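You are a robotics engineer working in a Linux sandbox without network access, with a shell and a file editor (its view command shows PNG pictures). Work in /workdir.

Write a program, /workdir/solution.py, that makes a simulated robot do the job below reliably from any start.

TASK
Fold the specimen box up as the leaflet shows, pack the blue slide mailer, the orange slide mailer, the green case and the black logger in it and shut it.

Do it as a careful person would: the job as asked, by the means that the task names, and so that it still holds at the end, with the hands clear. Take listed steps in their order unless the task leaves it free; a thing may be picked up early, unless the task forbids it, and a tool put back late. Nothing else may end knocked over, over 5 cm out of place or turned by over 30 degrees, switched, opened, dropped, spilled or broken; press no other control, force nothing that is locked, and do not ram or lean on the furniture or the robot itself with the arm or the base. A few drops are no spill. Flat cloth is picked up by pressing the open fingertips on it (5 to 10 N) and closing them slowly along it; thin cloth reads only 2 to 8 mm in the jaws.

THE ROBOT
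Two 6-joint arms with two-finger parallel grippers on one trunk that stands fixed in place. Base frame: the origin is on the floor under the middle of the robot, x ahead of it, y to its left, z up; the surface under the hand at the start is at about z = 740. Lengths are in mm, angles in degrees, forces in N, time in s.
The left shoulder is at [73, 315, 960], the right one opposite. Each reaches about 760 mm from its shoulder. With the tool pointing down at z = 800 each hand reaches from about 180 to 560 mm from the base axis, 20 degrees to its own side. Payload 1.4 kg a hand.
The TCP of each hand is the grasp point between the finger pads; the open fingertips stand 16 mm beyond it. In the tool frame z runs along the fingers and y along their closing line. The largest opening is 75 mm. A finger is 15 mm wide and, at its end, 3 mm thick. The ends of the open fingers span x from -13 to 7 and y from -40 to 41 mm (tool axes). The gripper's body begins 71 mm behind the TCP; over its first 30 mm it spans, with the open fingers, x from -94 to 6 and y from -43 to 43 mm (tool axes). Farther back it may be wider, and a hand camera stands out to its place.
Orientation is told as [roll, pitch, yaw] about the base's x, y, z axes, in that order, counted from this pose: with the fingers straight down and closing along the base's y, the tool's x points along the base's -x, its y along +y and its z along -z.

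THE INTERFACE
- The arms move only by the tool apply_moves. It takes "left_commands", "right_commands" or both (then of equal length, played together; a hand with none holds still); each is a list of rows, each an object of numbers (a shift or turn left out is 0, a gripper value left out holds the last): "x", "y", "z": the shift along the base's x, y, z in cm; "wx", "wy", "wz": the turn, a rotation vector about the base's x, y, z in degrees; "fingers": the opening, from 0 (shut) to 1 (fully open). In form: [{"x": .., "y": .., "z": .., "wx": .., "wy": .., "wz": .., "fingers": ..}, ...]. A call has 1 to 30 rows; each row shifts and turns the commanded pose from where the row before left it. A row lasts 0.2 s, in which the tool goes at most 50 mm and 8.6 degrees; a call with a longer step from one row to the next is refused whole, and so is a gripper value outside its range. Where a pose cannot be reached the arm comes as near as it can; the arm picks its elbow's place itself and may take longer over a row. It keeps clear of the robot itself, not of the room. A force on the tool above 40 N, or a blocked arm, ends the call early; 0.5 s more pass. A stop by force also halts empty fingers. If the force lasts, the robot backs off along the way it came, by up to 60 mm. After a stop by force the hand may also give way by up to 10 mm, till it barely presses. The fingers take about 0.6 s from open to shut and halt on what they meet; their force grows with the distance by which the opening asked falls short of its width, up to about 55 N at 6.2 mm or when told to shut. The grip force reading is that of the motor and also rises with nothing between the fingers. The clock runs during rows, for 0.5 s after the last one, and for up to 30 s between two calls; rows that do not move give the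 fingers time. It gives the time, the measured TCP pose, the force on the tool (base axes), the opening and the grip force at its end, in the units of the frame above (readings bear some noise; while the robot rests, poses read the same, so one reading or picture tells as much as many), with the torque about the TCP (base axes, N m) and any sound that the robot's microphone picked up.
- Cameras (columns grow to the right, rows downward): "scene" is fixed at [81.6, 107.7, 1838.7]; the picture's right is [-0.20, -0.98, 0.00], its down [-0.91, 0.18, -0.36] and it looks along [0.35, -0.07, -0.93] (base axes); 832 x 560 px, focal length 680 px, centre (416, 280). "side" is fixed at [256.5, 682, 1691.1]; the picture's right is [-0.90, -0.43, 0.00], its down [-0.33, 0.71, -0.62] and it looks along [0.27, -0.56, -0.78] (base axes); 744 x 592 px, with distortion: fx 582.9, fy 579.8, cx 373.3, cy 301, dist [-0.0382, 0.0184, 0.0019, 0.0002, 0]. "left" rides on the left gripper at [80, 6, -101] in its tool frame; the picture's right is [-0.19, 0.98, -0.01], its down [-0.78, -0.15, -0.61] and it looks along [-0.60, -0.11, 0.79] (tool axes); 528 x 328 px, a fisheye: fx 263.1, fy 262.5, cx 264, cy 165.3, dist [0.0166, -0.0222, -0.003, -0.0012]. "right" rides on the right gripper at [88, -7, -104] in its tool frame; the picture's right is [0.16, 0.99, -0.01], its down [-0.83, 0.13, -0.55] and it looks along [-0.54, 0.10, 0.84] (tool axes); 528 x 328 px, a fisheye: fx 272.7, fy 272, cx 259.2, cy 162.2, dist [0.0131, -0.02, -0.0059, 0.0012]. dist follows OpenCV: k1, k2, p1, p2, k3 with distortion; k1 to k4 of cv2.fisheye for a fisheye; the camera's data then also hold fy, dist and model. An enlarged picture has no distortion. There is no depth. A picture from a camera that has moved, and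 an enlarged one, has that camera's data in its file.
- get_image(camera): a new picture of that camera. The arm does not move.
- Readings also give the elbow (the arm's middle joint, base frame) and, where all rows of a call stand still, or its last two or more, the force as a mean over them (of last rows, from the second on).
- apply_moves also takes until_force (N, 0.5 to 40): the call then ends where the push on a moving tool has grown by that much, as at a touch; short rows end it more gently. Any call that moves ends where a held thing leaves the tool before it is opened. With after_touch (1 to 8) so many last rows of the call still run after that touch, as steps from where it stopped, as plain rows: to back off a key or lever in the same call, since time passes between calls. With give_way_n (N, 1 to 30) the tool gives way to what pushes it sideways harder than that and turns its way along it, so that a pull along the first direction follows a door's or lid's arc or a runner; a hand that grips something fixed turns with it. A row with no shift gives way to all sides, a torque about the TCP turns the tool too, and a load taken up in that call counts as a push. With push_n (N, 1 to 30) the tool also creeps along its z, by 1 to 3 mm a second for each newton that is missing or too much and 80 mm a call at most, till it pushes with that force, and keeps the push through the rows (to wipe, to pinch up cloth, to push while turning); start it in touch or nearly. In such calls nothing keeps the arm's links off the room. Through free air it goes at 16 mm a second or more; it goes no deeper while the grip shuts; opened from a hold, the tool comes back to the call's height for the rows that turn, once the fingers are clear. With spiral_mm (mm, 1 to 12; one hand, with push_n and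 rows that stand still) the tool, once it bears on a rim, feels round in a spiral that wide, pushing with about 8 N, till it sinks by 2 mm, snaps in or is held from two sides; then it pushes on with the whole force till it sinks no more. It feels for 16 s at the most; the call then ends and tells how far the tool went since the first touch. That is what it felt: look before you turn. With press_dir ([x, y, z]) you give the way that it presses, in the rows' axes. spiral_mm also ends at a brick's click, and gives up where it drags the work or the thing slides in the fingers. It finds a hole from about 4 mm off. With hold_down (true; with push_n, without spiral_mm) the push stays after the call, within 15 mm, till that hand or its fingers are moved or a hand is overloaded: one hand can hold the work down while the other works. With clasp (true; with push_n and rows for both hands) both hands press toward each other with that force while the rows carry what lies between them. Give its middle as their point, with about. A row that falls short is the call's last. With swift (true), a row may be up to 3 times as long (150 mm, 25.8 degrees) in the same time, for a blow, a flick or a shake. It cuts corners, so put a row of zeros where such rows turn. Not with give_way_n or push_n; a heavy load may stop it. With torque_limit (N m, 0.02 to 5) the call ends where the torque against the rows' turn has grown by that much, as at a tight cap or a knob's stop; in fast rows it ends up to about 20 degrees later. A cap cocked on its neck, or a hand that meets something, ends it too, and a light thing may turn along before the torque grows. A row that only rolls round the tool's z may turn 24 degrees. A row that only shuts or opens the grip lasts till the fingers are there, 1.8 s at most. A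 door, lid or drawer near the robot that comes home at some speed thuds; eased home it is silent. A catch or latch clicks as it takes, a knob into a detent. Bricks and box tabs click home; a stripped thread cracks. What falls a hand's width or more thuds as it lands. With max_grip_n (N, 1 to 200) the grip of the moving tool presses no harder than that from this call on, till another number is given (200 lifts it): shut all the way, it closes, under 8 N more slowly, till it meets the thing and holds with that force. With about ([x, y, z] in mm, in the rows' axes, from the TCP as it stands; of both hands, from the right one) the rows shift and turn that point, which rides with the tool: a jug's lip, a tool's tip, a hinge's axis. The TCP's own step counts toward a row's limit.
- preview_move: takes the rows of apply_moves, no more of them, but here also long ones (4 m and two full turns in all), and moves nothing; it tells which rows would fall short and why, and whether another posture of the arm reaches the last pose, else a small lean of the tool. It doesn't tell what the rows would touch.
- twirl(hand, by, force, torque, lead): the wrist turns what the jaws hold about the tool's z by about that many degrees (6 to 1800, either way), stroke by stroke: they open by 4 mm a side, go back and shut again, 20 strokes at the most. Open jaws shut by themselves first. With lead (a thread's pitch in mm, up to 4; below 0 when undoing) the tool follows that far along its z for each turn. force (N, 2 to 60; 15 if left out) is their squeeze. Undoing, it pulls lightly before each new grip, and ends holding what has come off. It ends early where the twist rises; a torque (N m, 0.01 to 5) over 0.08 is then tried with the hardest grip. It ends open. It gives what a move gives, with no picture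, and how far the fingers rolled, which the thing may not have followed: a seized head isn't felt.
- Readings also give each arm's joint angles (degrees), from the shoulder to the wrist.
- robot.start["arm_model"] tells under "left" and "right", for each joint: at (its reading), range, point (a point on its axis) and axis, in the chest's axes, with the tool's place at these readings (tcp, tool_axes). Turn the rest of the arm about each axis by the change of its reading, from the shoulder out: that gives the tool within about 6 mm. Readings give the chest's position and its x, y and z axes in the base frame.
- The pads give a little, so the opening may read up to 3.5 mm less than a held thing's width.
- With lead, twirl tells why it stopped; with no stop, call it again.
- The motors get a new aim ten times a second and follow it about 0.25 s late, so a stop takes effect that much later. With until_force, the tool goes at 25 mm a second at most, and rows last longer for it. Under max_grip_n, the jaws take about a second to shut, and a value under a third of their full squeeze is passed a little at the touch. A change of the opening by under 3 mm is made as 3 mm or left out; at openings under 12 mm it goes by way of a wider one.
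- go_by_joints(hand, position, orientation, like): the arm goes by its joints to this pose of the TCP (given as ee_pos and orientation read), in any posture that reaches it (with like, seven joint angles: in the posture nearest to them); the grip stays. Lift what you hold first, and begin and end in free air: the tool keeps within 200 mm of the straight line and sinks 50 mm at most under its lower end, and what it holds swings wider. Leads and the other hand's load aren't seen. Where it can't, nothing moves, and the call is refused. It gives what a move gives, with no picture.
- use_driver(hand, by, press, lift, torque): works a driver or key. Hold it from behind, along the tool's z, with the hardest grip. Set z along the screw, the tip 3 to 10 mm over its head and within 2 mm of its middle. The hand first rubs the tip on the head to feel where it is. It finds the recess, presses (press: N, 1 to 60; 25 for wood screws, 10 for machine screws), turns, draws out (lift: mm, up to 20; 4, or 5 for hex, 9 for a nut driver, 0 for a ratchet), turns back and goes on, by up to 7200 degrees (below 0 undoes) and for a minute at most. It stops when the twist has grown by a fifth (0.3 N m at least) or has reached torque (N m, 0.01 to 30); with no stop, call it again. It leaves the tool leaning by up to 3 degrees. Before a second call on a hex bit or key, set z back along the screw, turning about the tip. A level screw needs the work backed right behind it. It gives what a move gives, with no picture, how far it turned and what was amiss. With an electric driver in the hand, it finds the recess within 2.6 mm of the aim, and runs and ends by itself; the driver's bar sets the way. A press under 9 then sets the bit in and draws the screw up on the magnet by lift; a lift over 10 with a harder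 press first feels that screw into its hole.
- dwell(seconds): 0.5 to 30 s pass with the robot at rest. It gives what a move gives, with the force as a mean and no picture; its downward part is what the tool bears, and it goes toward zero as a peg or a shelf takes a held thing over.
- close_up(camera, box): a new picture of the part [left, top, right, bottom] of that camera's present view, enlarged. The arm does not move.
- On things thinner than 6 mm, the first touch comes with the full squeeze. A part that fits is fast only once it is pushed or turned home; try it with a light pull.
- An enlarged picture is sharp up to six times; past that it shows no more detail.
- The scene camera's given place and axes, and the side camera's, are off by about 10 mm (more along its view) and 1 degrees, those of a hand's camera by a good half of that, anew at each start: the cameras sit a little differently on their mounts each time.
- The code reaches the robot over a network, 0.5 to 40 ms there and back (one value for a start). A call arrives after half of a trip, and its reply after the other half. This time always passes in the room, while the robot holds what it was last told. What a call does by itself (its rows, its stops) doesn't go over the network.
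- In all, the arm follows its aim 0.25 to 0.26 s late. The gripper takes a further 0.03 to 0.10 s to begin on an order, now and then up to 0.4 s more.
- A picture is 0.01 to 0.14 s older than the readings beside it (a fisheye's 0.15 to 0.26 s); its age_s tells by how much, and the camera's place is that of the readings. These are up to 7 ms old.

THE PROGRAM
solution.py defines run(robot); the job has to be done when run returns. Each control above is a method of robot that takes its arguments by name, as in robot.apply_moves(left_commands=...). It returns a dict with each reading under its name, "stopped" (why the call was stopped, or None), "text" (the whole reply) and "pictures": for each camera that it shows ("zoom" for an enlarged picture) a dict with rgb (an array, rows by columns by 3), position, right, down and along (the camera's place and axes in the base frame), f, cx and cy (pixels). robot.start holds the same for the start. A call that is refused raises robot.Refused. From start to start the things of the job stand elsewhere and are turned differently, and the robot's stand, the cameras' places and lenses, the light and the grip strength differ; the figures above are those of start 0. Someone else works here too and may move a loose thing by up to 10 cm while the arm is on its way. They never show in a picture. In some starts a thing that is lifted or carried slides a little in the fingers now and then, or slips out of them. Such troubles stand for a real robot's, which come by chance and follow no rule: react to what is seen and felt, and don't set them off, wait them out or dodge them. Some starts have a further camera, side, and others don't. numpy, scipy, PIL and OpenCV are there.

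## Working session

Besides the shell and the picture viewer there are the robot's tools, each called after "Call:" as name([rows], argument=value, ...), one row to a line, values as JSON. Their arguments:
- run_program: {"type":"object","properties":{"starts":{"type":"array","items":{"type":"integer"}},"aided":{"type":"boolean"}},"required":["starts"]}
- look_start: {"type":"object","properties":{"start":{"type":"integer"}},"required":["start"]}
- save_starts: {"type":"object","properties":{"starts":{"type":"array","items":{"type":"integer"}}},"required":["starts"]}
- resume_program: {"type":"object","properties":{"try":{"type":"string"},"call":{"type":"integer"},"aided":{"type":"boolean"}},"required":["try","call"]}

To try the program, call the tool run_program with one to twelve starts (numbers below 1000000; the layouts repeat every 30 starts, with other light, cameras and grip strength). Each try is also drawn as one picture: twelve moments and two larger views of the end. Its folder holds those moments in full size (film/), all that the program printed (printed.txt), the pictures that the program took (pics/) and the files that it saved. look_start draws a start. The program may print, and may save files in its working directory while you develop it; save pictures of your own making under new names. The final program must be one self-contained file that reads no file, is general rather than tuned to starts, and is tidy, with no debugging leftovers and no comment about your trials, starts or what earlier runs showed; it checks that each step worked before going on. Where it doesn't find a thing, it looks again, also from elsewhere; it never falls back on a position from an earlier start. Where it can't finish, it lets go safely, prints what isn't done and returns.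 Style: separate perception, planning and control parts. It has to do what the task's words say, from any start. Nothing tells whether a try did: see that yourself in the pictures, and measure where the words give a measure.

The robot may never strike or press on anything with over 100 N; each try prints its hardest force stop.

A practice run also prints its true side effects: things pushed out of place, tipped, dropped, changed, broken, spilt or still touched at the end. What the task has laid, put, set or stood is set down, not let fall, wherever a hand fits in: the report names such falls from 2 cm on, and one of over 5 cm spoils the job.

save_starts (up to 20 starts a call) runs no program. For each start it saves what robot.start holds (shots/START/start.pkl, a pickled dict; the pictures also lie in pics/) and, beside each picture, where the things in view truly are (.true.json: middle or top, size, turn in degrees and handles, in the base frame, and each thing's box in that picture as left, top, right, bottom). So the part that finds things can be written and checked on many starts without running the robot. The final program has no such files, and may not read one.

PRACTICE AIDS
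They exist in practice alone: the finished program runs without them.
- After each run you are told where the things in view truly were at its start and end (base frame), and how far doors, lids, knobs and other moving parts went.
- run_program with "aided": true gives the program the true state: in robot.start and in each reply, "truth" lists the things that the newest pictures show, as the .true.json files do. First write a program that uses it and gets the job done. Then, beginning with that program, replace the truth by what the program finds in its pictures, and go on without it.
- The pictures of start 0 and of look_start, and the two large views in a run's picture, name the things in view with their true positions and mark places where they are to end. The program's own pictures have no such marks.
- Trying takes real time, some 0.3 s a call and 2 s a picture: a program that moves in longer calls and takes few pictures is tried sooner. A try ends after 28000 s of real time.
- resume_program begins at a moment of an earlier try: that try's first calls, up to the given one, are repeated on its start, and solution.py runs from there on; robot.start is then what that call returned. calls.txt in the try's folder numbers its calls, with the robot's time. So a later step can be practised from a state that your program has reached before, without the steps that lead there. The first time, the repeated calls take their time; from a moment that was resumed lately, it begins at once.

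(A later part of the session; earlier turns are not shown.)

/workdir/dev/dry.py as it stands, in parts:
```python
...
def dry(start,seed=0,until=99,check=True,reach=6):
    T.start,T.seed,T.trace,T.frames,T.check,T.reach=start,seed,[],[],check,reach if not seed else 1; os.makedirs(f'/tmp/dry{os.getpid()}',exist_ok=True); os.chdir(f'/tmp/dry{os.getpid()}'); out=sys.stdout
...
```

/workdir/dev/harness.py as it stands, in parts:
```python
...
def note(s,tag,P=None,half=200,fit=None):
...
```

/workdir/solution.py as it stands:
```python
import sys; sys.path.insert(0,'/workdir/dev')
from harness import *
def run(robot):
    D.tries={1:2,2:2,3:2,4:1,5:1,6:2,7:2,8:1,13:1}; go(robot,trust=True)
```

```bash
cd /workdir; cat src/g_folding.py
```

```text
# ======================================================================================
# The job: folding
# ======================================================================================

WALL_UP, EAR_IN, BACK_UP, WING_IN, FLAP_IN = 81, 78, 25, 82, 38    # the least angles that these creases must keep
LOCKED = {'near side': 89, 'far side': 89, 'near front ear': 90, 'far front ear': 90, 'front': 90, 'ridge': 83, 'inner': 96}


class Folder:
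    """Folds the box. `lid` and `front` name the hands on those sides of it."""

    def __init__(self, hands, eyes):
        self.hands, self.arms, self.room, self.eyes = hands, hands.arms, hands.room, eyes
        self.home = working_pose(self.room)
        self.start = lifting_pose(self.room, self.home)
        self.lid, self.front = HANDS[::int(self.home.R[1, 1])]

    def angle(self, name):
        return self.room.box.angles[name]

    def pressing(self, hand, point, lean=25):
        """Fingertips on the card at a flat point, the hand leaning to its own end of the box."""
        end = V if hand == self.lid else -V
        return self.room.box.aim(point + CARD * W, leaning(-W, end, lean), end)

    def is_placed(self):
        shift, turn = self.room.box.way_to(self.start)
        return abs(shift[0]) < 6 and abs(shift[1]) < 14 and abs(turn) < 3

    def drag(self):
        """Both hands press on the blank and slide it toward the working pose."""
        hands, box = self.hands, self.room.box
        ways = (on_the_way(box, *stroke, 8) for stroke in drag_strokes(self.room, box, self.start))
        for states in ways:
            spots = drag_spots(self.room, self.arms.models(), states)
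            if spots:
                break
        else:
            raise Trouble('the hands cannot reach the blank')
        points = {hand: [state.point(spot) for state in states] for hand, spot in spots.items()}
        for hand, path in points.items():
            hands.travel(hand, touching(hand, path[0] + 45 * W), 0)
        self.arms.move({hand: [touching(hand, path[0] + 6 * W), touching(hand, path[0], -8 * W)]
                        + [touching(hand, b, 3.5 * unit(b - a) - 8 * W) for a, b in zip(path, path[1:])]
                        for hand, path in points.items()}, speed=60, rest=2)
        self.eyes.note('dragged')
        self.arms.settle(*HANDS, most=3, tolerance=3)
        self.eyes.note('settled')
        self.arms.relax(*HANDS)
        self.arms.move({hand: [self.arms.where(hand)] for hand in HANDS})
        hands.lift_off(*HANDS)
        self.room.box = states[-1]
        hands.park(*HANDS)

    def fold_sides(self):
        """Does what is still missing of the two side walls."""
        hands = self.hands
        if self.angle('near side') < 25:
            self.raise_blank()
            self.lower_blank()
            self.crease_near_wall()
        elif self.angle('near side') < WALL_UP:
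            self.hold_near_wall(0)
            self.crease_near_wall()
        if self.angle('far side') < WALL_UP:
            self.hold_near_wall(0)
            self.crease_far_wall()
        hands.park(*HANDS)

    def sides_are_up(self):
        return min(self.angle('near side'), self.angle('far side')) >= WALL_UP

    def hold_near_wall(self, v):
        if self.lid not in self.hands.grips:
            opening = 45 if self.angle('near side') > 75 else FULL_OPENING
            self.hands.pinch(self.lid, wall_grip('near side', 1, 22, v), self.room.box.folded({'near side': 87}), opening)

    def raise_blank(self):
        """Holds the far side wall down and tips the rest up by its near edge, till the near wall can be pinched."""
        hands, box, hand = self.hands, self.room.box.folded({'far side': 0}), self.lid
        hands.press(self.front, self.pressing(self.front, vec(124, 0, 0), 35), 20)

        def opening_at(angle):
            return np.interp(angle, (25, 55), (FULL_OPENING, 30))

        def pad_at(angle, overlap=0.0, push=0.0, lift=0.0, gap=0.0):
            edge = box.tipped('far side', angle).point(NEAR_EDGE)
            lean = np.interp(angle, (5, 40), (24, 30))
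            R = tool_axes(box.way(leaning(leaning(-W, -U, 6), V, lean)), box.way(V))
            at = TIP + vec(6, -np.sign(R[:, 1] @ box.way(U)) * opening_at(angle) / 2, 0)
            return Aim.of(edge + overlap * R[:, 2] - gap * box.way(U), R, at, box.way(vec(push, 0, lift)))

        def along_the_card(angle):
            across = np.interp(angle, (0, 10), (0.2, 1.0))
            return pad_at(angle, 0, 7 * cos(angle) + across * sin(angle), across * cos(angle) - 7 * sin(angle))

        meeting = [pad_at(0, -5, gap=9), pad_at(0, 1, 0, -2.5, gap=9), pad_at(0, 1, 2, -2.5), pad_at(0, 1, 7, -2)]
        hands.travel(hand, pad_at(0, -50, gap=9), FULL_OPENING)
        if self.room.inside_edge(box.point(NEAR_EDGE)) > 0:
            # On the table only the finger's very end meets the card: a first, low lift leaves the edge standing off it.
            self.arms.move({hand: meeting}, speed=40)
            self.eyes.note('met')
            for part in np.split(steps(0, 30, 2), 3):
                self.arms.move({hand: [along_the_card(a) for a in part]}, speed=40)
                self.eyes.note('low lift')
            self.arms.wait(15)
            self.arms.move({hand: [along_the_card(a) for a in steps(30, 8, 3)] + [pad_at(8), pad_at(8, gap=9)]}, speed=60)
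            self.eyes.note('let down')
        self.arms.move({hand: meeting}, speed=40)
        angles = np.r_[steps(0, 20, 2), steps(20, 59, 3)]
        path = [pad_at(a, np.interp(a, (25, 55), (1, 25)), np.interp(a, (10, 20, 30), (6, 4.5, 3.5)),
                       np.interp(a, (0, 10, 25, 45), (0, 1.3, 0.8, -1.2))) for a in angles]
        for part in (slice(0, 14), slice(14, 99)):
            self.arms.move({hand: path[part]}, {hand: opening_at(angles[part])})
            self.eyes.note('lift')
        shut = path[-1].shifted(-15 * box.way(U))
        self.arms.move({hand: [path[-1].blend(shut, k) for k in steps(0, 1, 0.25)]}, {hand: 30 * steps(1, 0, 0.25)}, rest=3)
        if self.arms.width(hand) < 0.8:
            raise Trouble('the blank slipped off the finger')
        self.arms.wait(15)
        self.room.box, hands.grips[hand] = propped(box, self.arms.where(hand))
        self.eyes.note('pinched')

    def lower_blank(self):
        hands, box = self.hands, self.room.box
        tipped, bent = box.angles['far side'], box.angles['near side']
        rest = springs_back_to(tipped, 15)
        hands.carry([box.tipped('far side', a).folded({'near side': bent + tipped - a}) for a in steps(tipped, rest, 4)])
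        hands.lift_off(self.front)
        hands.park(self.front)
        flat = box.tipped('far side', 0).folded({'far side': rest})
        hands.carry([flat.rolled(-a).folded({'near side': bent + tipped - a}) for a in steps(rest, 0, 4)])

    def crease_near_wall(self):
        hands = self.hands
        self.centre(22)
        self.eyes.note('down')
        hands.fold({'near side': 149})
        self.eyes.note('over')
        hands.crease('near side', 149, 30)
        self.centre()
        self.eyes.note('near')

    def centre(self, turn=0.0, ahead=0.0):
        """Slides the held box to the working pose; `turn` brings the lid toward the robot."""
        self.hands.slide(self.home.moved(ahead * U, turn * SIDE[self.lid] * W))

    def crease_far_wall(self):
        hands = self.hands
        self.eyes.see(*branch('near side'), 'far side')
        hands.pinch(self.front, wall_grip('far side', -1, 24, depth=20), self.room.box.folded({'far side': 88}))
        hands.park(self.lid)
        self.centre()
        self.eyes.note('far pinched')
        hands.fold({'far side': 149})
        self.eyes.note('over')
        hands.crease('far side', 149, 30)
        hands.release(self.front, standoff=35)
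        self.eyes.note('far')

    def open_ears(self, end):
        return [name for name in (f'near {end} ear', f'far {end} ear') if self.angle(name) < EAR_IN]

    def fold_ears(self, end):
        hands = self.hands
        worker, holder, v = (self.front, self.lid, 200) if end == 'front' else (self.lid, self.front, -165)
        hands.press(holder, self.pressing(holder, v * V, 25), 10)
        for name in self.open_ears(end):
            self.eyes.see()
            pinched = self.room.box.folded({name: max(15, self.angle(name)), PANELS[name].parent: 87})
            hands.pinch(worker, ear_grip(name, 8), pinched, opening=65, standoff=35)
            hands.crease(name, 158, 14)
            hands.release(worker, 20, 35)
            self.eyes.note('ear done')
        hands.lift_off(holder)
        hands.park(worker, holder)

    def fold_front(self):
        if self.angle('front') < 30:
            self.raise_front()
        self.roll_front()
        self.lock_front()

    def front_is_locked(self):
        return 'front' in self.eyes.locked

    def raise_front(self):
        """Lifts the front end by the near wall, so that the inner wall can be pinched, and stands the front up."""
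        hands = self.hands
        self.hold_near_wall(35)
        self.centre()
        flat = self.room.box
        hands.carry([flat.tipped('back', a) for a in steps(0, 20, 4)])
        self.eyes.note('pitched')
        hands.pinch(self.front, Grip('inner', vec(15, -165, 0), V, -U), self.room.box.folded({'front': 28}))
        self.eyes.note('inner pinched')
        hands.carry([flat.tipped('back', a).folded({'front': 48 - a}) for a in steps(20, 0, 4)])
        hands.fold({'front': 90})
        self.eyes.note('front up')
        hands.crease('front', 90, 8)
        hands.release(self.front, 40, 45)
        hands.park(self.lid, self.front)
        self.eyes.see('front')

    def roll_front(self):
        """One finger rolls the inner wall over the ears while the other backs the front wall; then they squeeze."""
        hands, hand = self.hands, self.front
        hands.press(self.lid, self.pressing(self.lid, 55 * V, 42), 20)
        box = self.room.box

        def straddle(front, rolled, gap=0.0, extra=0.0):
            ridge = min(0.82 * rolled, 97)
            state = box.folded({'front': front, 'ridge': ridge, 'inner': rolled - ridge})
            inward = state.way(W, 'inner')
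            point = state.point(vec(0, np.interp(rolled, (0, 90), (-172, -180)), -CARD), 'inner') - gap * inward
            R = tool_axes(box.way(leaning(-W, -V, np.interp(rolled, (70, 140), (25, 2)))), box.way(-U))
            across = R[:, 1] @ box.way(V)
            backing = np.interp(rolled, (90, 115), (-89, -83))
            opening = 56 if rolled < 90 else (box.local(point)[1] - backing) / abs(across)
            at = TIP + np.sign(across) * (opening / 2 + np.interp(rolled, (60, 90), (3, 0))) * V
            push = np.interp(rolled, (0, 15, 90), (0 if gap else 1, 4, 6)) * inward
            if rolled > 75:
                push = box.way(vec(0, np.interp(rolled, (95, 115), (1.5, 3)), -np.interp(rolled, (95, 125), (6, 8)) - extra))
            return Aim.of(point, R, at, push), opening

        def play(moves):
            self.arms.move({hand: [aim for aim, _ in moves]}, {hand: [opening for _, opening in moves]}, speed=50)

        rest = box.angles['front']
        behind = straddle(rest, 0, 18)[0]
        outside = behind.shifted(-35 * box.way(V))
        hands.travel(hand, outside.shifted(40 * W), 56)
        self.arms.move({hand: [outside, behind]})
        play([straddle(a, 0) for a in steps(rest, 90, 6)] + [straddle(90, a) for a in steps(0, 112, 7)])
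        extra = 0.0
        for rolled in (124, 134, 144, 154):
            play([straddle(90, rolled, extra=extra)])
            extra += self.arms.insist(hand, -W, 10 - extra)
            self.eyes.note(f'rolling {extra}', box.point(-60 * V), 110)
        self.room.box = box = box.folded({'front': 90, 'ridge': 90, 'inner': 90})
        grip = Grip('front', vec(0, -81.55 - 12, 3.4), V, -U)
        start, opening = self.arms.aim(hand), self.arms.arm[hand].opening
        self.arms.move({hand: [start.blend(grip.on(box), k) for k in steps(0, 1, 0.15)]},
                       {hand: 10 + (opening - 10) * steps(1, 0, 0.15)})
        hands.grips[hand] = grip

    def lock_front(self):
        """Squeezes the double wall flat and leans the hand, so that its inner pad drives the tabs into the slots."""
        hands, arms, hand, box = self.hands, self.arms, self.front, self.room.box
        grip = hands.grips[hand]._replace(point=vec(0, -81.55 - 15, 3.4))
        clicks = arms.clicks
        for attempt in range(4):
            arms.grip(hand, 0, rest=5, max_grip_n=200)
            if arms.width(hand) > 9.5:
                arms.wait(15)
            self.eyes.note('squeezed', box.point(-60 * V), 110)
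            arms.grip(hand, 14, rest=3)
            arms.move({hand: [grip.on(box)]})
            arms.grip(hand, 0, rest=7, max_grip_n=22 + 5 * attempt)
            arms.move({hand: [grip._replace(along=leaning(V, W, lean)).on(box, -5 * W) for lean in (8, 15, 22)]}, turning=20, rest=3)
            self.eyes.note('leaned', box.point(-60 * V), 110)
            arms.move({hand: [grip.on(box)]})
            if arms.clicks > clicks:
                self.eyes.locked.update(LOCKED)
                self.room.box = box.folded(LOCKED)
                break
        arms.grip(hand, 45, max_grip_n=200)
        hands.release(hand, 45, 60)
        hands.lift_off(self.lid)
        hands.park(self.lid, hand)

    def raise_back(self):
        """Stands the tray on its back wall, which the table holds flat, and sets it down again with the lid raised."""
        hands, hand = self.hands, self.lid
        hands.pinch(hand, Grip('front', FRONT_GRIP.point + 20 * U, leaning(V, -U, 15), -U), opening=45, standoff=45)
        self.centre()
        flat, grip = self.room.box, hands.grips[hand]

        def standing(angle, force):
            box = flat.moved(U * angle / 4).tipped('back', angle)
            aim = grip.on(box)
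            return aim.pushing(-force * W, (box.point(125 * V, 'back') - aim.p) @ aim.R)

        rest = springs_back_to(90, 20)
        self.arms.move({hand: [standing(a, 0.12 * a) for a in steps(0, 88, 6)]})
        self.room.box = flat.tipped('back', 88)
        self.eyes.note('standing', flat.point(100 * V), 200)
        self.arms.wait(20)
        self.arms.move({hand: [standing(a, np.interp(a, (rest, 88), (0, 10))) for a in steps(88, 0, 6)]})
        self.room.box = flat.folded({'back': rest})
        hands.release(hand, 45, 55)
        hands.park(hand)
        self.eyes.note('lid raised', flat.point(100 * V), 200)

    def back_is_raised(self):
        return self.angle('back') > BACK_UP

    def hold_front_wall(self):
        if self.front not in self.hands.grips:
            self.hands.pinch(self.front, FRONT_GRIP, opening=45, standoff=45)

    def crease_wing(self, side):
        """The holding hand turns the tray so that the other can follow the wing all the way."""
        hands, name = self.hands, side + ' wing'
        self.hold_front_wall()
        self.centre(*{'near': (5, 15), 'far': (24, 0)}[side])
        self.eyes.see()
        hands.pinch(self.lid, wing_grip(name), self.room.box.folded({name: 50}), standoff=45)
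        self.eyes.note('wing pinched', self.room.box.point(150 * V + 80 * W))
        hands.fold({name: 156})
        self.eyes.note('wing', self.room.box.point(150 * V + 80 * W))
        hands.crease(name, 156, 30)
        hands.release(self.lid, 30, 50)
        hands.park(self.lid)
        self.eyes.note('wing done', self.room.box.point(150 * V + 80 * W))

    def crease_flap(self):
        """With the flap between the fingers, gives the lid's crease and the flap's their first bend."""
        hands = self.hands
        self.hold_front_wall()
        self.centre(-15, 20)
        self.eyes.see()
        box = self.room.box
        hands.pinch(self.lid, FLAP_GRIP, opening=60, standoff=40)
        for lid in (20, 45, 60, 75, 90):
            hands.fold(buckled(lid))
            self.arms.settle(self.lid, most=20, tolerance=5)
            self.eyes.note(f'lid {self.arms.arm[self.lid].extra.round()}', self.room.box.point(150 * V + 80 * W))
        self.arms.wait(10)
        for lid in (75, 60):
            hands.fold(buckled(lid))
            self.arms.settle(self.lid, most=20, tolerance=5)
        self.arms.relax(self.lid)
        back, lid = box.angles['back'], springs_back_to(90, 10)
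        hands.fold({'back': back + 10, 'lid': lid})
        self.eyes.note('eased', self.room.box.point(150 * V + 80 * W))
        hands.fold({'back': back - 12, 'lid': lid - 10, 'flap': 20})
        hands.fold({'flap': 92})
        self.eyes.note('flap', self.room.box.point(150 * V + 80 * W))
        hands.fold({'back': back - 4, 'lid': lid - 2, 'flap': springs_back_to(92)})
        hands.release(self.lid, 30, 60)
        hands.park(self.lid)
        self.centre(ahead=max(0, 105 - self.room.inside_edge(self.home.t)))
        hands.release(self.front, 35, 50)
        hands.park(self.front)
        self.eyes.note('flap done', self.room.box.point(150 * V + 80 * W))

    def lower_lid(self):
        """One hand stops the tray; the other pushes the back wall up with one finger and the lid over with the other."""
        hands, arms, hand = self.hands, self.arms, self.lid
        hands.park(*HANDS)
        self.eyes.see('back', 'lid', 'flap')
        box = self.room.box
        steady = box.aim(vec(0, -85, 42), leaning(-W, -V, 50), -U)
        hands.travel(self.front, steady.backed(40), 0)
        arms.move({self.front: [steady]}, speed=50)
        back, lid = box.angles['back'], box.angles['lid']
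        start, opening = behind_lid(box, 12, 0)
        hands.travel(hand, start.backed(70), opening)
        arms.move({hand: [start.backed(10)]}, speed=70)
        stages = np.array([(back, lid, 12, 0), (89, lid, 12, 4), (89, lid + 4, 62, 4), (89, 66, 62, 2)])
        for a, b in zip(stages, stages[1:]):
            states = a + (b - a) * steps(0, 1, 0.2)[:, None]
            moves = [behind_lid(box.folded({'back': back, 'lid': lid}), *rest) for back, lid, *rest in states]
            arms.move({hand: [aim for aim, _ in moves], self.front: [steady.pushing(-V * aim.force) for aim, _ in moves]},
                      {hand: [opening for _, opening in moves]}, speed=40)
            arms.squeeze(self.front, box.way(V), 0.4, 8)
            self.room.box = box.folded({'back': b[0], 'lid': b[1]})
            self.eyes.note(f'lowering {arms.arm[hand].extra.round(1)}', box.point(80 * W))
        arms.relax(*HANDS)
        arms.move({hand: [behind_lid(box.folded({'back': 87, 'lid': 68}), 62, 0.5, 3.5)[0]], self.front: [steady]})
        arms.move({self.front: [steady.shifted(box.way(vec(0, -50, 10)))]})

    def tuck_flap(self):
        """A finger pushes the flap's edge in and dips behind the front wall, where it guides the flap like a shoehorn."""
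        hands, arms, hand = self.hands, self.arms, self.front
        self.eyes.see('back', 'lid', 'flap')
        box = self.room.box
        edge = box.local(box.point(328 * V, 'flap'))
        R = tool_axes(box.way(leaning(-W, -V, 14)), box.way(-U))
        inner_tip = TIP + np.sign(R[:, 1] @ box.way(V)) * 12 * V

        def guide(v, height, push=0.0):
            return Aim.of(box.point(vec(0, v, height)), R, inner_tip, push * box.way(V))

        def both(aim, lid):
            behind, opening = behind_lid(box.folded({'back': 87, 'lid': lid}), 62, aim.force @ box.way(V) + 0.5, 3.5)
            arms.move({hand: [aim], self.lid: [behind]}, {self.lid: [opening]}, speed=30)

        low = edge[2] - 18
        hands.travel(hand, guide(edge[1] - 35, low), 24)
        both(guide(edge[1] - 2, low), 68)
        both(guide(-82, (low + 60) / 2 - 5, 2.5), 68)
        arms.squeeze(hand, box.way(V), 0.2, 9, 3)
        self.eyes.note(f'pushing {arms.arm[hand].extra.round(1)}', box.point(60 * W))
        both(guide(-67, 60, 3), 69)
        slid = arms.squeeze(hand, box.way(V), 0.25, 9)
        self.eyes.note(f'flap in {arms.arm[hand].extra.round(1)}', box.point(60 * W))
        both(guide(-67, 40, 3), 76)
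        self.eyes.note('dipped', box.point(60 * W))
        arms.relax(*HANDS)
        self.room.box = box = box.moved(slid * box.way(V)).folded({'back': 86, 'lid': 77, 'flap': 100})
        both(guide(-71, 40), 76)
        arms.move({self.lid: [arms.aim(self.lid).backed(60).shifted(30 * W)]})
        self.eyes.note('alone', box.point(60 * W))
        self.press_lid()
        arms.move({hand: [guide(-70, 40, 2).shifted(-30 * R[:, 2]), guide(-90, 100)]}, speed=30)
        self.eyes.note('free', box.point(60 * W))
        hands.park(hand)
        arms.wait(20)
        hands.lift_off(self.lid, height=70)
        hands.park(self.lid)
        arms.wait(10)

    def press_lid(self):
        def on_lid(angle, force=0.0):
            point = box.folded({'lid': angle}).point(vec(0, 237, -CARD), 'lid')
            return Aim.of(point, tool_axes(box.way(leaning(-W, V, 50)), box.way(V)), TIP + 6 * U, -force * W)

        arms, box = self.arms, self.room.box
        self.hands.travel(self.lid, on_lid(77).shifted(40 * W), 0)
        arms.move({self.lid: [on_lid(77), on_lid(88, 4)]}, speed=30)
        extra = arms.insist(self.lid, -W, 16, 4)
        self.room.box = box.folded({'back': 88, 'lid': 93, 'flap': 88})
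        self.eyes.note(f'pressed {extra:.0f}', box.point(60 * W))

    def shut(self):
        self.lower_lid()
        self.tuck_flap()

    def is_shut(self):
        return self.angle('back') + self.angle('lid') > 174
```

```bash
cd /workdir; cat dev/dry.py dev/harness.py dev/stub dev/o dev/m dev/ed.py dev/lib.py
```

```text
"""offline run of the whole job with faked perception: code errors, reach, clearances.  python3 dry.py START [seed] [until]"""
import harness, lib, inspect, time
from harness import *
S=pickle.load(open('/workdir/pics/survey.pkl','rb')); O=pickle.load(open('/workdir/pics/starts.pkl','rb'))
def boxblend(a,b,k):
    if a is b: return a
    w=turn_of(b.R@a.R.T); R=rot(w)
    if np.linalg.norm(w)<3: t=a.t+k*(b.t-a.t)
    else:
        ax=unit(w); d=b.t-R@a.t; dp=d-ax*(ax@d); c=np.linalg.lstsq(np.eye(3)-R,dp,rcond=1e-6)[0]; t=c+rot(k*w)@(a.t-c)+k*ax*(ax@d)
    return Box(rot(k*w)@a.R,t,{n:a.angles[n]+k*(b.angles[n]-a.angles[n]) for n in PANELS})
CN=['upper','elbow','fore','cuff','j5','j5b','cyl','body','body','stalk','cam']+['fing','fing','crank']*2
def pair(P):
    k=np.linspace(0,1,9)[:,None]; A,B=[p.ends[:,None,0]+(p.ends[:,None,1]-p.ends[:,None,0])*k for p in (P['left'],P['right'])]
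    d=np.linalg.norm(A[:,None,:,None]-B[None,:,None,:],axis=-1).min((2,3))-CAPSULE_RADIUS[:,None]-CAPSULE_RADIUS
    i,j=np.unravel_index(d.argmin(),d.shape); return CN[i]+'/'+CN[j]

class Fake:
    class Refused(Exception): pass
    def __init__(s,n): s.start=pickle.load(open(f'/workdir/shots/{n}/start.pkl','rb')); s.clock=0
    def __getattr__(s,name):
        def f(**k):
            s.clock+=k.get('seconds',0)+.2*len(k.get('left_commands') or k.get('right_commands') or [])+.5*(name=='apply_moves'); P=s.start['pictures']
            pics={'get_image':P,'close_up':{'zoom':P.get(k.get('camera'))}}.get(name,{})
            return {**s.start,'clock':s.clock,'stopped':None,'text':'','pictures':pics}
        return f
class T: cq={}; trace=[]; frames=[]; boxes=None; check=True
def frame_of(*names):
    f=sys._getframe()
    while f and f.f_code.co_name not in names: f=f.f_back
    return f
def width(s,h):
    f=frame_of('transfer')
    return f.f_locals['plan'].width if f and s.arm[h].opening==0 else max(s.arm[h].opening,2)
def commands(s,aims):
    out=real_commands(s,aims); T.cq.update({h:inverse(h,c.p,c.R)[0] for h,c in out.items()}); snap(s); return out
def snap(s): T.trace.append({h:(a.q,a.opening,T.cq.get(h,a.q)) for h,a in s.arm.items()})
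def move(s,paths,*a,**k):
    flush(); T.before=T.job.room.box; f=frame_of('carry'); T.boxes=f and f.f_locals['boxes']; T.hands=list(paths); s.clicks+=1
    names=[]; f=sys._getframe(1)
    while len(names)<3:
        if f.f_code.co_name not in('move','grip','<lambda>'): names.append(f'{f.f_code.co_name}:{f.f_lineno}')
        f=f.f_back
    T.tag='<'.join(names); real_move(s,paths,*a,**k); snap(s)
def flush():
    Tr=T.trace; T.trace=[]
    if not Tr or not T.check or T.tag.startswith('travel'): return
    m={}; job=T.job; room=job.room
    def low(k,v,x=''):
        if v<m.get(k,(1e9,))[0]: m[k]=(v,x)
    for i,t in enumerate(Tr):
        if i%2 and i<len(Tr)-1: continue
        k=min(1,(i+1)/max(1,len(Tr)-1)); b=T.boxes[max(0,int(round(k*len(T.boxes)))-1)] if T.boxes else boxblend(T.before,room.box,k)
        P={h:Posture(job.arms.arm[h].model.forward(q),o) for h,(q,o,_) in t.items()}; C={h:Posture(forward(h,c),o) for h,(q,o,c) in t.items()}; N={h:Posture(forward(h,q),o) for h,(q,o,c) in t.items()}
        for nm,Q in(('CC',C),('CN',dict(left=C['left'],right=N['right'])),('NC',dict(left=N['left'],right=C['right']))):
            g=Q['left'].gap_to_arm(Q['right']); low(nm,g,pair(Q) if g<0 else '')
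        for h in T.hands: low(h[0]+' Cplate',C[h].gap_to(PLATE,False)-14)
        g=P['left'].gap_to_arm(P['right'])-20; low('arms',g,pair(P) if g<0 else '')
        for h in T.hands:
            q=t[h][0]; mo=job.arms.arm[h].model; low(h[0]+' reach',mo.inverse(mo.aim(q))[1]-T.reach,tidy(str(q.round()))); low(h[0]+' plate',P[h].gap_to(PLATE,False)-20)
            c,r=P[h].balls(True); low(h[0]+' table',(c[:,2]-r)[r>0].min()-room.table-5)
            for n in PANELS: low(f'{h[0]} {n}',(b.block(n).distances(c)-r)[r>0].min())
            for n,B in room.blocks.items():
                if n=='leaflet' or not T.tag.startswith(('transfer','set_down','pull','lift_off')): low(f'{h[0]} {n}',(B.distances(c)-r).min())
        for n,B in room.blocks.items():
            if n not in job.packer.packed and not frame_of('pack'): low(f'box {n}',b.distances(B.skin()).min()-3)
    bad={k:v for k,v in m.items() if v[0]<0}
    T.frames.append((T.tag,{h:(P[h],) for h in P},room.box))
    if bad: print('  !',len(T.frames)-1,T.tag,'|',', '.join(f'{k} {v[0]:.0f} {v[1]}' for k,v in bad.items()))
def ready(job):
    s=T.start; room=job.room; b=Box(*O[s]['tb']); room.table=b.t[2]-1.5; room.edge=S[s]['edge']; l=Block(*S[s]['leaflet']); R=l.R@rot(25*V); T.job=job
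    room.blocks['leaflet']=Block(l.middle-l.R@(l.half*(1,0,1))+R@(l.half*(1,0,1)),l.half,R)
    for n,t in {**O.get(s*31+30,O[s])['items'],**O[s]['items']}.items(): room.blocks[n]=Block(vec(*t['centre'][:2],room.table+t['size'][2]/2),vec(*t['size'])/2,rot(t['yaw']*W))
    for k,n in enumerate(ITEM_SIZES): room.blocks.setdefault(n,Block(vec(420,480+70*k,room.table+9),ITEM_SIZES[n]/2,np.eye(3)))
    room.box=Box(b.R*vec(np.sign(b.R[1,1]),1,1),b.t); job.eyes.bare=vec(450,80,room.table)+grid((250,15),(560,15),(0,1))
    rng=np.random.default_rng(T.seed)
    for h in HANDS: job.arms.arm[h].remodel(Kinematics(h,Kinematics.DOUBTS*rng.normal(size=18)*bool(T.seed)))
    job.hands.park(*HANDS,wide=True); job.folder=Folder(job.hands,job.eyes)
real_commands,real_move=Arms._commands,Arms.move
Arms._commands,Arms.move,Arms.width,Arms.where,Arms.resync=commands,move,width,lambda s,h:s.aim(h).pushing(0*W),lambda *a:None
Arms.postures=lambda s:[a.posture() for a in s.arm.values()]
Job.get_ready=ready
lib.track=lambda box,views,doubts,*a,**k:Fit(box,views,None,None,None); harness.agreement=lib.agreement=lambda *a:(100,1.0)
lib.find_item=lambda view,table,name,*a:T.job.room.blocks.get(name); Eyes.table_colour=lambda *a:1
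VIEWS={}
Eyes.take=lambda s,c,p=None:s.told[c]; Eyes.unmasked=lambda s,c,v:v; harness.pack_view=lambda v:None; harness.dump=lambda j:b''
def dry(start,seed=0,until=99,check=True,reach=6):
    T.start,T.seed,T.trace,T.frames,T.check,T.reach=start,seed,[],[],check,reach if not seed else 1; os.makedirs(f'/tmp/dry{os.getpid()}',exist_ok=True); os.chdir(f'/tmp/dry{os.getpid()}'); out=sys.stdout
    go(Fake(start),until); flush(); sys.stdout=out; L=open('out.txt').read().split('\n')
    print(f'# {start}/{seed} {T.job.arms.reply["clock"]:.0f}s'); print('\n'.join(l[:230] for l in L if l and not l.startswith(('[','== ')) or 'DONE' in l))
def draw(frames,path='/workdir/pics/m.png',cols=4,S=0.62):
    ims=[]
    for tag,t,b in frames:
        im=np.full((660,430,3),255,np.uint8)
        for k,f in enumerate((lambda P:np.stack([215-P[...,1]*S,330-(P[...,0]-130)*S],-1),lambda P:np.stack([215-P[...,1]*S,650-(P[...,2]-730)*S],-1))):
            for h,col in(('left',(200,120,0)),('right',(0,120,220))):
                P=t[h][0]; ov=im.copy()
                for e,r in list(zip(P.ends,CAPSULE_RADIUS))[2:FINGERS_FROM]: a,c=f(e).astype(int); cv2.line(ov,tuple(a),tuple(c),col,int(2*r*S))
                for g in np.split(P.fingers,2): cv2.fillConvexPoly(ov,cv2.convexHull(f(g).astype(np.int32)),(40,40,40))
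                im=cv2.addWeighted(im,.6,ov,.4,0)
            for n,p in PANELS.items(): cv2.polylines(im,[f(b.point(np.c_[p.outline,np.zeros(len(p.outline))],n)).astype(np.int32)],True,(0,130,0),1,cv2.LINE_AA)
        cv2.line(im,(0,311),(430,311),(0,0,255),1); cv2.putText(im,tag,(4,12),0,.45,(0,0,0)); ims.append(im)
    while len(ims)%cols: ims.append(0*im+255)
    cv2.imwrite(path,np.vstack([np.hstack(ims[i:i+cols]) for i in range(0,len(ims),cols)]))
if __name__=='__main__': dry(*map(int,sys.argv[1:]))
"""practice harness: compares with truth, keeps state for resume, compact log"""
import lib
from lib import *
import pickle, sys, glob, traceback, time, io, os
TRUE={'front':'front wall','ridge':'wall top','inner':'inner wall','back':'back wall','lid':'lid','flap':'lid flap'}
def truename(n,mirror):
    if n in TRUE: return TRUE[n]
    s,r=n.split(' ',1); return ('right' if (s=='far')!=mirror else 'left')+' '+{'wing':'lid wing'}.get(r,r)
SHORT=lambda n:''.join(w[0] for w in n.split()) if ' ' in n else n
def tidy(o): return re.sub(r' +',' ',re.sub(r'\.0?([ \],])',r'\1',o)).replace('[ ','[').replace('-0 ','0 ').replace('-0]','0]')
class Spy:
    def __init__(s,robot): s.r=robot; s.start=robot.start; s.n=0; s.truth=robot.start.get('truth') or []; s.Refused=robot.Refused; s.pics=0; s.seen={}
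    def __getattr__(s,name):
        def f(**k):
            r=getattr(s.r,name)(**k); s.n+=1
            if r.get('pictures'): s.pics+=1
            else: s.seen={}
            s.seen.update({t['name'].replace('specimen box ',''):t for t in r.get('truth') or []})
            snd=[l[:230] for l in r['text'].split('\n') if l.strip() and ('out of reach' in l or not l.startswith(('left','right','chest','clock')))] if name in('apply_moves','dwell') else 0
            if snd: print(f'   [{s.n}]',snd)
            return r
        return f
def pack_view(v): return dict(R=v.R,t=v.t,focal=v.focal,centre=v.centre,fisheye=v.fisheye,rgb=cv2.imencode('.png',v.rgb.astype(np.uint8))[1],free=cv2.imencode('.png',v.free)[1])
def unpack_view(d):
    v=View(dict(right=d['R'][:,0],down=d['R'][:,1],along=d['R'][:,2],position=d['t'],f=d['focal'][0],fy=d['focal'][1],cx=d['centre'][0]+.5,cy=d['centre'][1]+.5,rgb=cv2.imdecode(d['rgb'],1)))
    v.fisheye=d['fisheye']; v.free=cv2.imdecode(d['free'],0); return v
class Dev:
    trust=False; snaps=True; gauge=None
D=Dev()
def true_angles(spy,box):
    T=spy.seen; m=np.linalg.det(box.R)<0
    return {n:T[truename(n,m)]['now'] for n in PANELS if n!='base' and truename(n,m) in T and 'now' in T[truename(n,m)]}
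def to_work(p): return D.gauge[0]@vec(*p)+D.gauge[1]
def true_pose(spy,box):
    t=spy.seen.get('specimen box')
    if not t or D.gauge is None: return None,0
    return Box(D.gauge[0]@rot(t['yaw']*W)*vec(np.linalg.det(box.R),1,1),to_work(t['centre'])),t['tilt']
def head(s,tag): return f"[{s.arms.robot.n}|{s.arms.reply['clock']:.0f}s|p{s.arms.robot.pics}] {tag}:"
def note(s,tag,P=None,half=200,fit=None):
    spy,box=s.arms.robot,s.room.box
    if tag=='see':
        A=true_angles(spy,box); tb,tilt=true_pose(spy,box); b=fit.box; o=head(s,'see')+' %d/%.2f'%agreement(fit)+f' v{len(P)}'
        if tb:
            sh,tu=tb.way_to(b)
            if np.linalg.norm(sh)>2 or abs(tu)>1.2 or tilt>1: o+=f' ERR {sh[:2].round()} {tu:.1f} tilt {tilt}'
        sh,tu=box.way_to(b)
        if np.linalg.norm(sh)>4 or abs(tu)>2: o+=f' moved {sh[:2].round()} {tu:.0f}'
        for n in PANEL_NAMES[1:]:
            if n in A and abs(A[n]-b.angles[n])>4: o+=f" {SHORT(n)}={b.angles[n]:.0f}!{A[n]:.0f}"
            elif abs(box.angles[n]-b.angles[n])>5 or half.get(n,0)>10 and abs(b.angles[n])>3: o+=f" {SHORT(n)}={b.angles[n]:.0f}"+('' if n in A else '?')
        print(tidy(o))
        pickle.dump(dict(views=[pack_view(v) for v in P],doubts=half,box=(box.R,box.t,box.angles),fit=(b.R,b.t,b.angles),true=tb and (tb.R,tb.t),A=A),open(f'see{spy.n:04d}.pkl','wb'))
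        if D.trust: b.angles.update({n:a for n,a in A.items() if abs(a-b.angles[n])>4})
        return
    if D.snaps: s.look('scene',np.array([box.point(50*V+30*W) if P is None else P]),half*1.25)
    A=true_angles(spy,box); tb,tilt=true_pose(spy,box); o=head(s,tag)
    if tb:
        sh,tu=box.way_to(tb)
        if np.linalg.norm(sh)>3 or abs(tu)>2: o+=f' off{sh[:2].round()} {tu:.0f}'
        if tilt>1: o+=f' t{tilt:.0f}'
    last=getattr(D,'last',{}); o+=''.join(f' {SHORT(n)}={a:.0f}' for n,a in A.items() if abs(a-last.get(n,0))>2); D.last={**last,**{n:a for n,a in A.items() if abs(a-last.get(n,0))>2}}
    for h in HANDS:
        a=s.arms.aim(h)
        if min(np.linalg.norm(a.p-parked(h,w).p) for w in(0,1))>5: o+=f" |{h[0]} e{(s.arms.where(h).point()-a.point()).round()} F{s.arms.force(h).round()} g{s.arms.width(h):.0f}"
    print(tidy(o))
def safe_note(*a,**k):
    try: note(*a,**k)
    except Trouble: raise
    except Exception: traceback.print_exc(limit=-1,file=sys.stdout)
Eyes.note=safe_note
class P_(pickle.Pickler):
    def persistent_id(s,o): return 'robot' if isinstance(o,Spy) else None
def dump(job):
    for v in [*job.eyes.told.values(),job.eyes.scene]: v.rgb=v.light=None; v._edge_maps={}
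    f=io.BytesIO(); P_(f).dump((job,D.gauge,job.arms.robot.n,getattr(D,'last',{}))); import zlib; return zlib.compress(f.getvalue())
def restore(blob,spy):
    import zlib
    u=pickle.Unpickler(io.BytesIO(zlib.decompress(blob))); u.persistent_load=lambda i:spy; job,D.gauge,spy.n,D.last=u.load(); return job
def key(r): return np.r_[r['left_ee_pos'],r['right_ee_pos'],r['left_orientation'],r['right_orientation']]
def mark(job,k,tag):
    D.hist.append(dict(clock=job.arms.reply['clock'],key=key(job.arms.reply),k=k,n=job.arms.robot.n,blob=dump(job))); pickle.dump(D.hist,open('hist.pkl','wb'))
    print(f'== {k} {tag}: call {job.arms.robot.n} ({time.time()-D.t0:.0f}s real)')
def go(robot,until=99,resume=None,trust=False,snaps=True):
    """resume=(run folder prefix, step number)"""
    sys.stdout=open('out.txt','w',buffering=1); spy=Spy(robot); D.trust,D.snaps,D.t0,D.hist=trust,snaps,time.time(),[]; k0=0
    try:
        if resume:
            H=pickle.load(open(glob.glob(f'/workdir/runs/{resume[0]}/hist.pkl')[0],'rb')); k0=resume[1]; D.hist=[h for h in H if h['k']<k0]
            job=restore([h for h in H if h['k']==k0][0]['blob'],spy)
        else:
            job=Job(spy); job.get_ready(); b=job.room.box; T=spy.seen
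            if 'specimen box' in T:
                t=T['specimen box']; c=vec(*t['centre']); ys=[wrap(heading(vec(*T[n]['centre'])-c)-a-t['yaw']) for n,a in(('lid',90),('lid flap',90),('inner wall',-90)) if n in T]
                G=rot((heading(b.R[:,1])-90-t['yaw']-(np.mean(ys) if ys else 0))*W); D.gauge=G,b.t-G@c
                print(tidy(f'box {b.t.round()} gauge {(b.t-c).round()} {heading(G[:,0]):.1f} edge {job.room.edge[0][0]:.0f} home {job.folder.home.t[0]:.0f} lid {job.folder.lid} items '+' '.join(str((k.middle-to_work(T[n]['centre'])).round()) for n,k in job.room.blocks.items() if n in T)))
        D.job=job
        for k,step in enumerate(job.steps()):
            if k<k0: continue
            mark(job,k,step.what)
            if k>=until: break
            job.achieve(step._replace(tries=min(step.tries,getattr(D,'tries',{}).get(k,99))))
        else: print('== DONE')
    except Exception: traceback.print_exc(limit=-3,file=sys.stdout)
#!/bin/bash
# stub "python statement(s)" -> solution.py practice stub
printf "import sys; sys.path.insert(0,'/workdir/dev')\nfrom harness import *\ndef run(robot):\n    %s\n" "$1" > /workdir/solution.py
cd /workdir/dev && python3 -c "import lib"
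#!/bin/bash
# o RUN [start] [grep pattern]
for d in $(ls -dv /workdir/runs/$1_start${2:-*}); do echo "##### $(basename $d)"; grep -v '^ *~*\^*~*$' $d/out.txt | grep -E "${3:-.}" | cut -c1-260; done
#!/bin/bash
# m run cols width n1 n2 ... : montage of the n-th pictures of a run (as counted by the harness)
d=$(ls -d /workdir/runs/$1_* | head -1); c=$2; w=$3; shift 3; all=($(ls $d/pics/*.png | grep -v /000_)); f=""
if [ $# -eq 0 ]; then f=${all[@]}; else for n in "$@"; do f="$f ${all[$((n-1))]}"; done; fi
rm -f /workdir/pics/m.png; python3 /workdir/dev/mont.py /workdir/pics/m.png $c $w $f
def sub(f,a,b):
    import glob
    f=glob.glob('/workdir/src/'+f+'*.py')[0] if '/' not in f else f
    s=open(f).read(); assert s.count(a)==1,(f,a,s.count(a)); open(f,'w').write(s.replace(a,b))
def between(f,a,b,new):
    """replace from the start of a up to (not including) b"""
    import glob
    f=glob.glob('/workdir/src/'+f+'*.py')[0] if '/' not in f else f
    s=open(f).read(); assert s.count(a)==1,(f,a,s.count(a)); i=s.index(a); j=s.index(b,i+len(a)) if b else len(s); open(f,'w').write(s[:i]+new+s[j:])
"""loads all src parts into one namespace"""
import glob
for _f in sorted(glob.glob('/workdir/src/*.py')): exec(compile(open(_f).read(),_f,'exec'),globals())
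np.set_printoptions(precision=1,suppress=True,linewidth=200)
```

```bash
cd /workdir; cat > dev/build.py <<'E'
"""src/*.py -> solution.py without the practice notes"""
import glob,re,ast
parts=[''.join(l for l in open(f) if '.note(' not in l).strip('\n') for f in sorted(glob.glob('/workdir/src/*.py'))]
s='\n\n\n'.join(parts)+'\n'; ast.parse(s); open('/workdir/solution.py','w').write(s); print(len(s.splitlines()),'lines; longest',max(map(len,s.splitlines())))
E
cat > dev/dryall <<'E'
#!/bin/bash
# dryall SEED UNTIL starts...
cd /workdir/dev; s=$1; u=$2; shift 2; mkdir -p /tmp/dry; rm -f /tmp/dry/*.txt
printf "%s\n" ${@:-$(seq 0 29)} | OMP_NUM_THREADS=1 OPENBLAS_NUM_THREADS=1 xargs -P2 -I{} sh -c "python3 dry.py {} \$(( $s>0 ? $s*100+{} : 0 )) $u > /tmp/dry/{}.txt 2>&1"
E
chmod +x dev/dryall; time dev/dryall 0 99; cd /tmp/dry; for i in $(seq 0 29); do grep -v '^  !' $i.txt | grep -v '^ *~*\^*~*$' | grep -v '^  File\|^Traceback\|^    ' | uniq -c | cut -c5-170 | tr '\n' ';'; echo; done
```

```text
  1 # 0/0 779s;  1 Trying to pack the black logger: the left hand has no way to [446. 415. 798.].;  1 lib.Trouble: several tries did not work;
  1 # 1/0 902s;  8 Trying to pack the green case: the left hand has no way to [367.  32. 816.].;  1 lib.Trouble: several tries did not work;
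  1 # 2/0 792s;  1 lib.Trouble: several tries did not work;
  1 # 3/0 955s;  8 Trying to pack the green case: the right hand has no way to [345. -32. 815.].;  1 lib.Trouble: several tries did not work;
  1 # 4/0 799s;  1 lib.Trouble: several tries did not work;
  1 # 5/0 841s;  1 lib.Trouble: several tries did not work;
  1 # 6/0 818s;  1 lib.Trouble: several tries did not work;
  1 # 7/0 912s;  1 lib.Trouble: several tries did not work;
  1 # 8/0 908s;  8 Trying to pack the green case: the right hand has no way to [345. -32. 825.].;  1 lib.Trouble: several tries did not work;
  1 # 9/0 910s;  8 Trying to pack the green case: the right hand has no way to [411. -32. 813.].;  1 lib.Trouble: several tries did not work;
  1 # 10/0 940s;  8 Trying to pack the green case: the right hand has no way to [384. -32. 816.].;  1 lib.Trouble: several tries did not work;
  1 # 11/0 848s;  1 lib.Trouble: several tries did not work;
  1 # 12/0 947s;  7 Trying to pack the green case: the left hand has no way to [345.  32. 815.].;  1 lib.Trouble: several tries did not work;
  1 # 13/0 879s;  8 Trying to pack the green case: the left hand has no way to [345.  32. 813.].;  1 lib.Trouble: several tries did not work;
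  1 # 14/0 275s;  4 Trying to fold up the side walls: the left hand cannot reach [536.  10. 757.].;  1 lib.Trouble: several tries did not work;
  1 # 15/0 920s;  7 Trying to pack the green case: the right hand has no way to [369. -32. 825.].;  1 lib.Trouble: several tries did not work;
  1 # 16/0 970s;  8 Trying to pack the green case: the left hand has no way to [345.  32. 818.].;  1 lib.Trouble: several tries did not work;
  1 # 17/0 842s;  1 lib.Trouble: several tries did not work;
  1 # 18/0 938s;  8 Trying to pack the green case: the right hand has no way to [345. -32. 818.].;  1 lib.Trouble: several tries did not work;
  1 # 19/0 842s;  1 lib.Trouble: several tries did not work;
  1 # 20/0 896s;  1 Trying to pack the orange slide mailer: the right hand has no way to [ 110. -540.  935.].;  1 == DONE;
  1 # 21/0 958s;  8 Trying to pack the green case: the right hand has no way to [345. -32. 817.].;  1 lib.Trouble: several tries did not work;
  1 # 22/0 846s;  1 lib.Trouble: several tries did not work;
  1 # 23/0 803s;  1 lib.Trouble: several tries did not work;
  1 # 24/0 925s;  8 Trying to pack the green case: the right hand has no way to [345. -32. 824.].;  1 lib.Trouble: several tries did not work;
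  1 # 25/0 813s;  1 lib.Trouble: several tries did not work;
  1 # 26/0 857s;  1 lib.Trouble: several tries did not work;
  1 # 27/0 909s;  8 Trying to pack the green case: the right hand has no way to [345. -32. 816.].;  1 lib.Trouble: several tries did not work;
  1 # 28/0 898s;  7 Trying to pack the green case: the right hand has no way to [414. -32. 812.].;  1 lib.Trouble: several tries did not work;
  1 # 29/0 927s;  8 Trying to pack the green case: the right hand has no way to [345. -32. 831.].;  1 lib.Trouble: several tries did not work;
real	8m52.216s
user	16m37.810s
sys	0m1.879s
```

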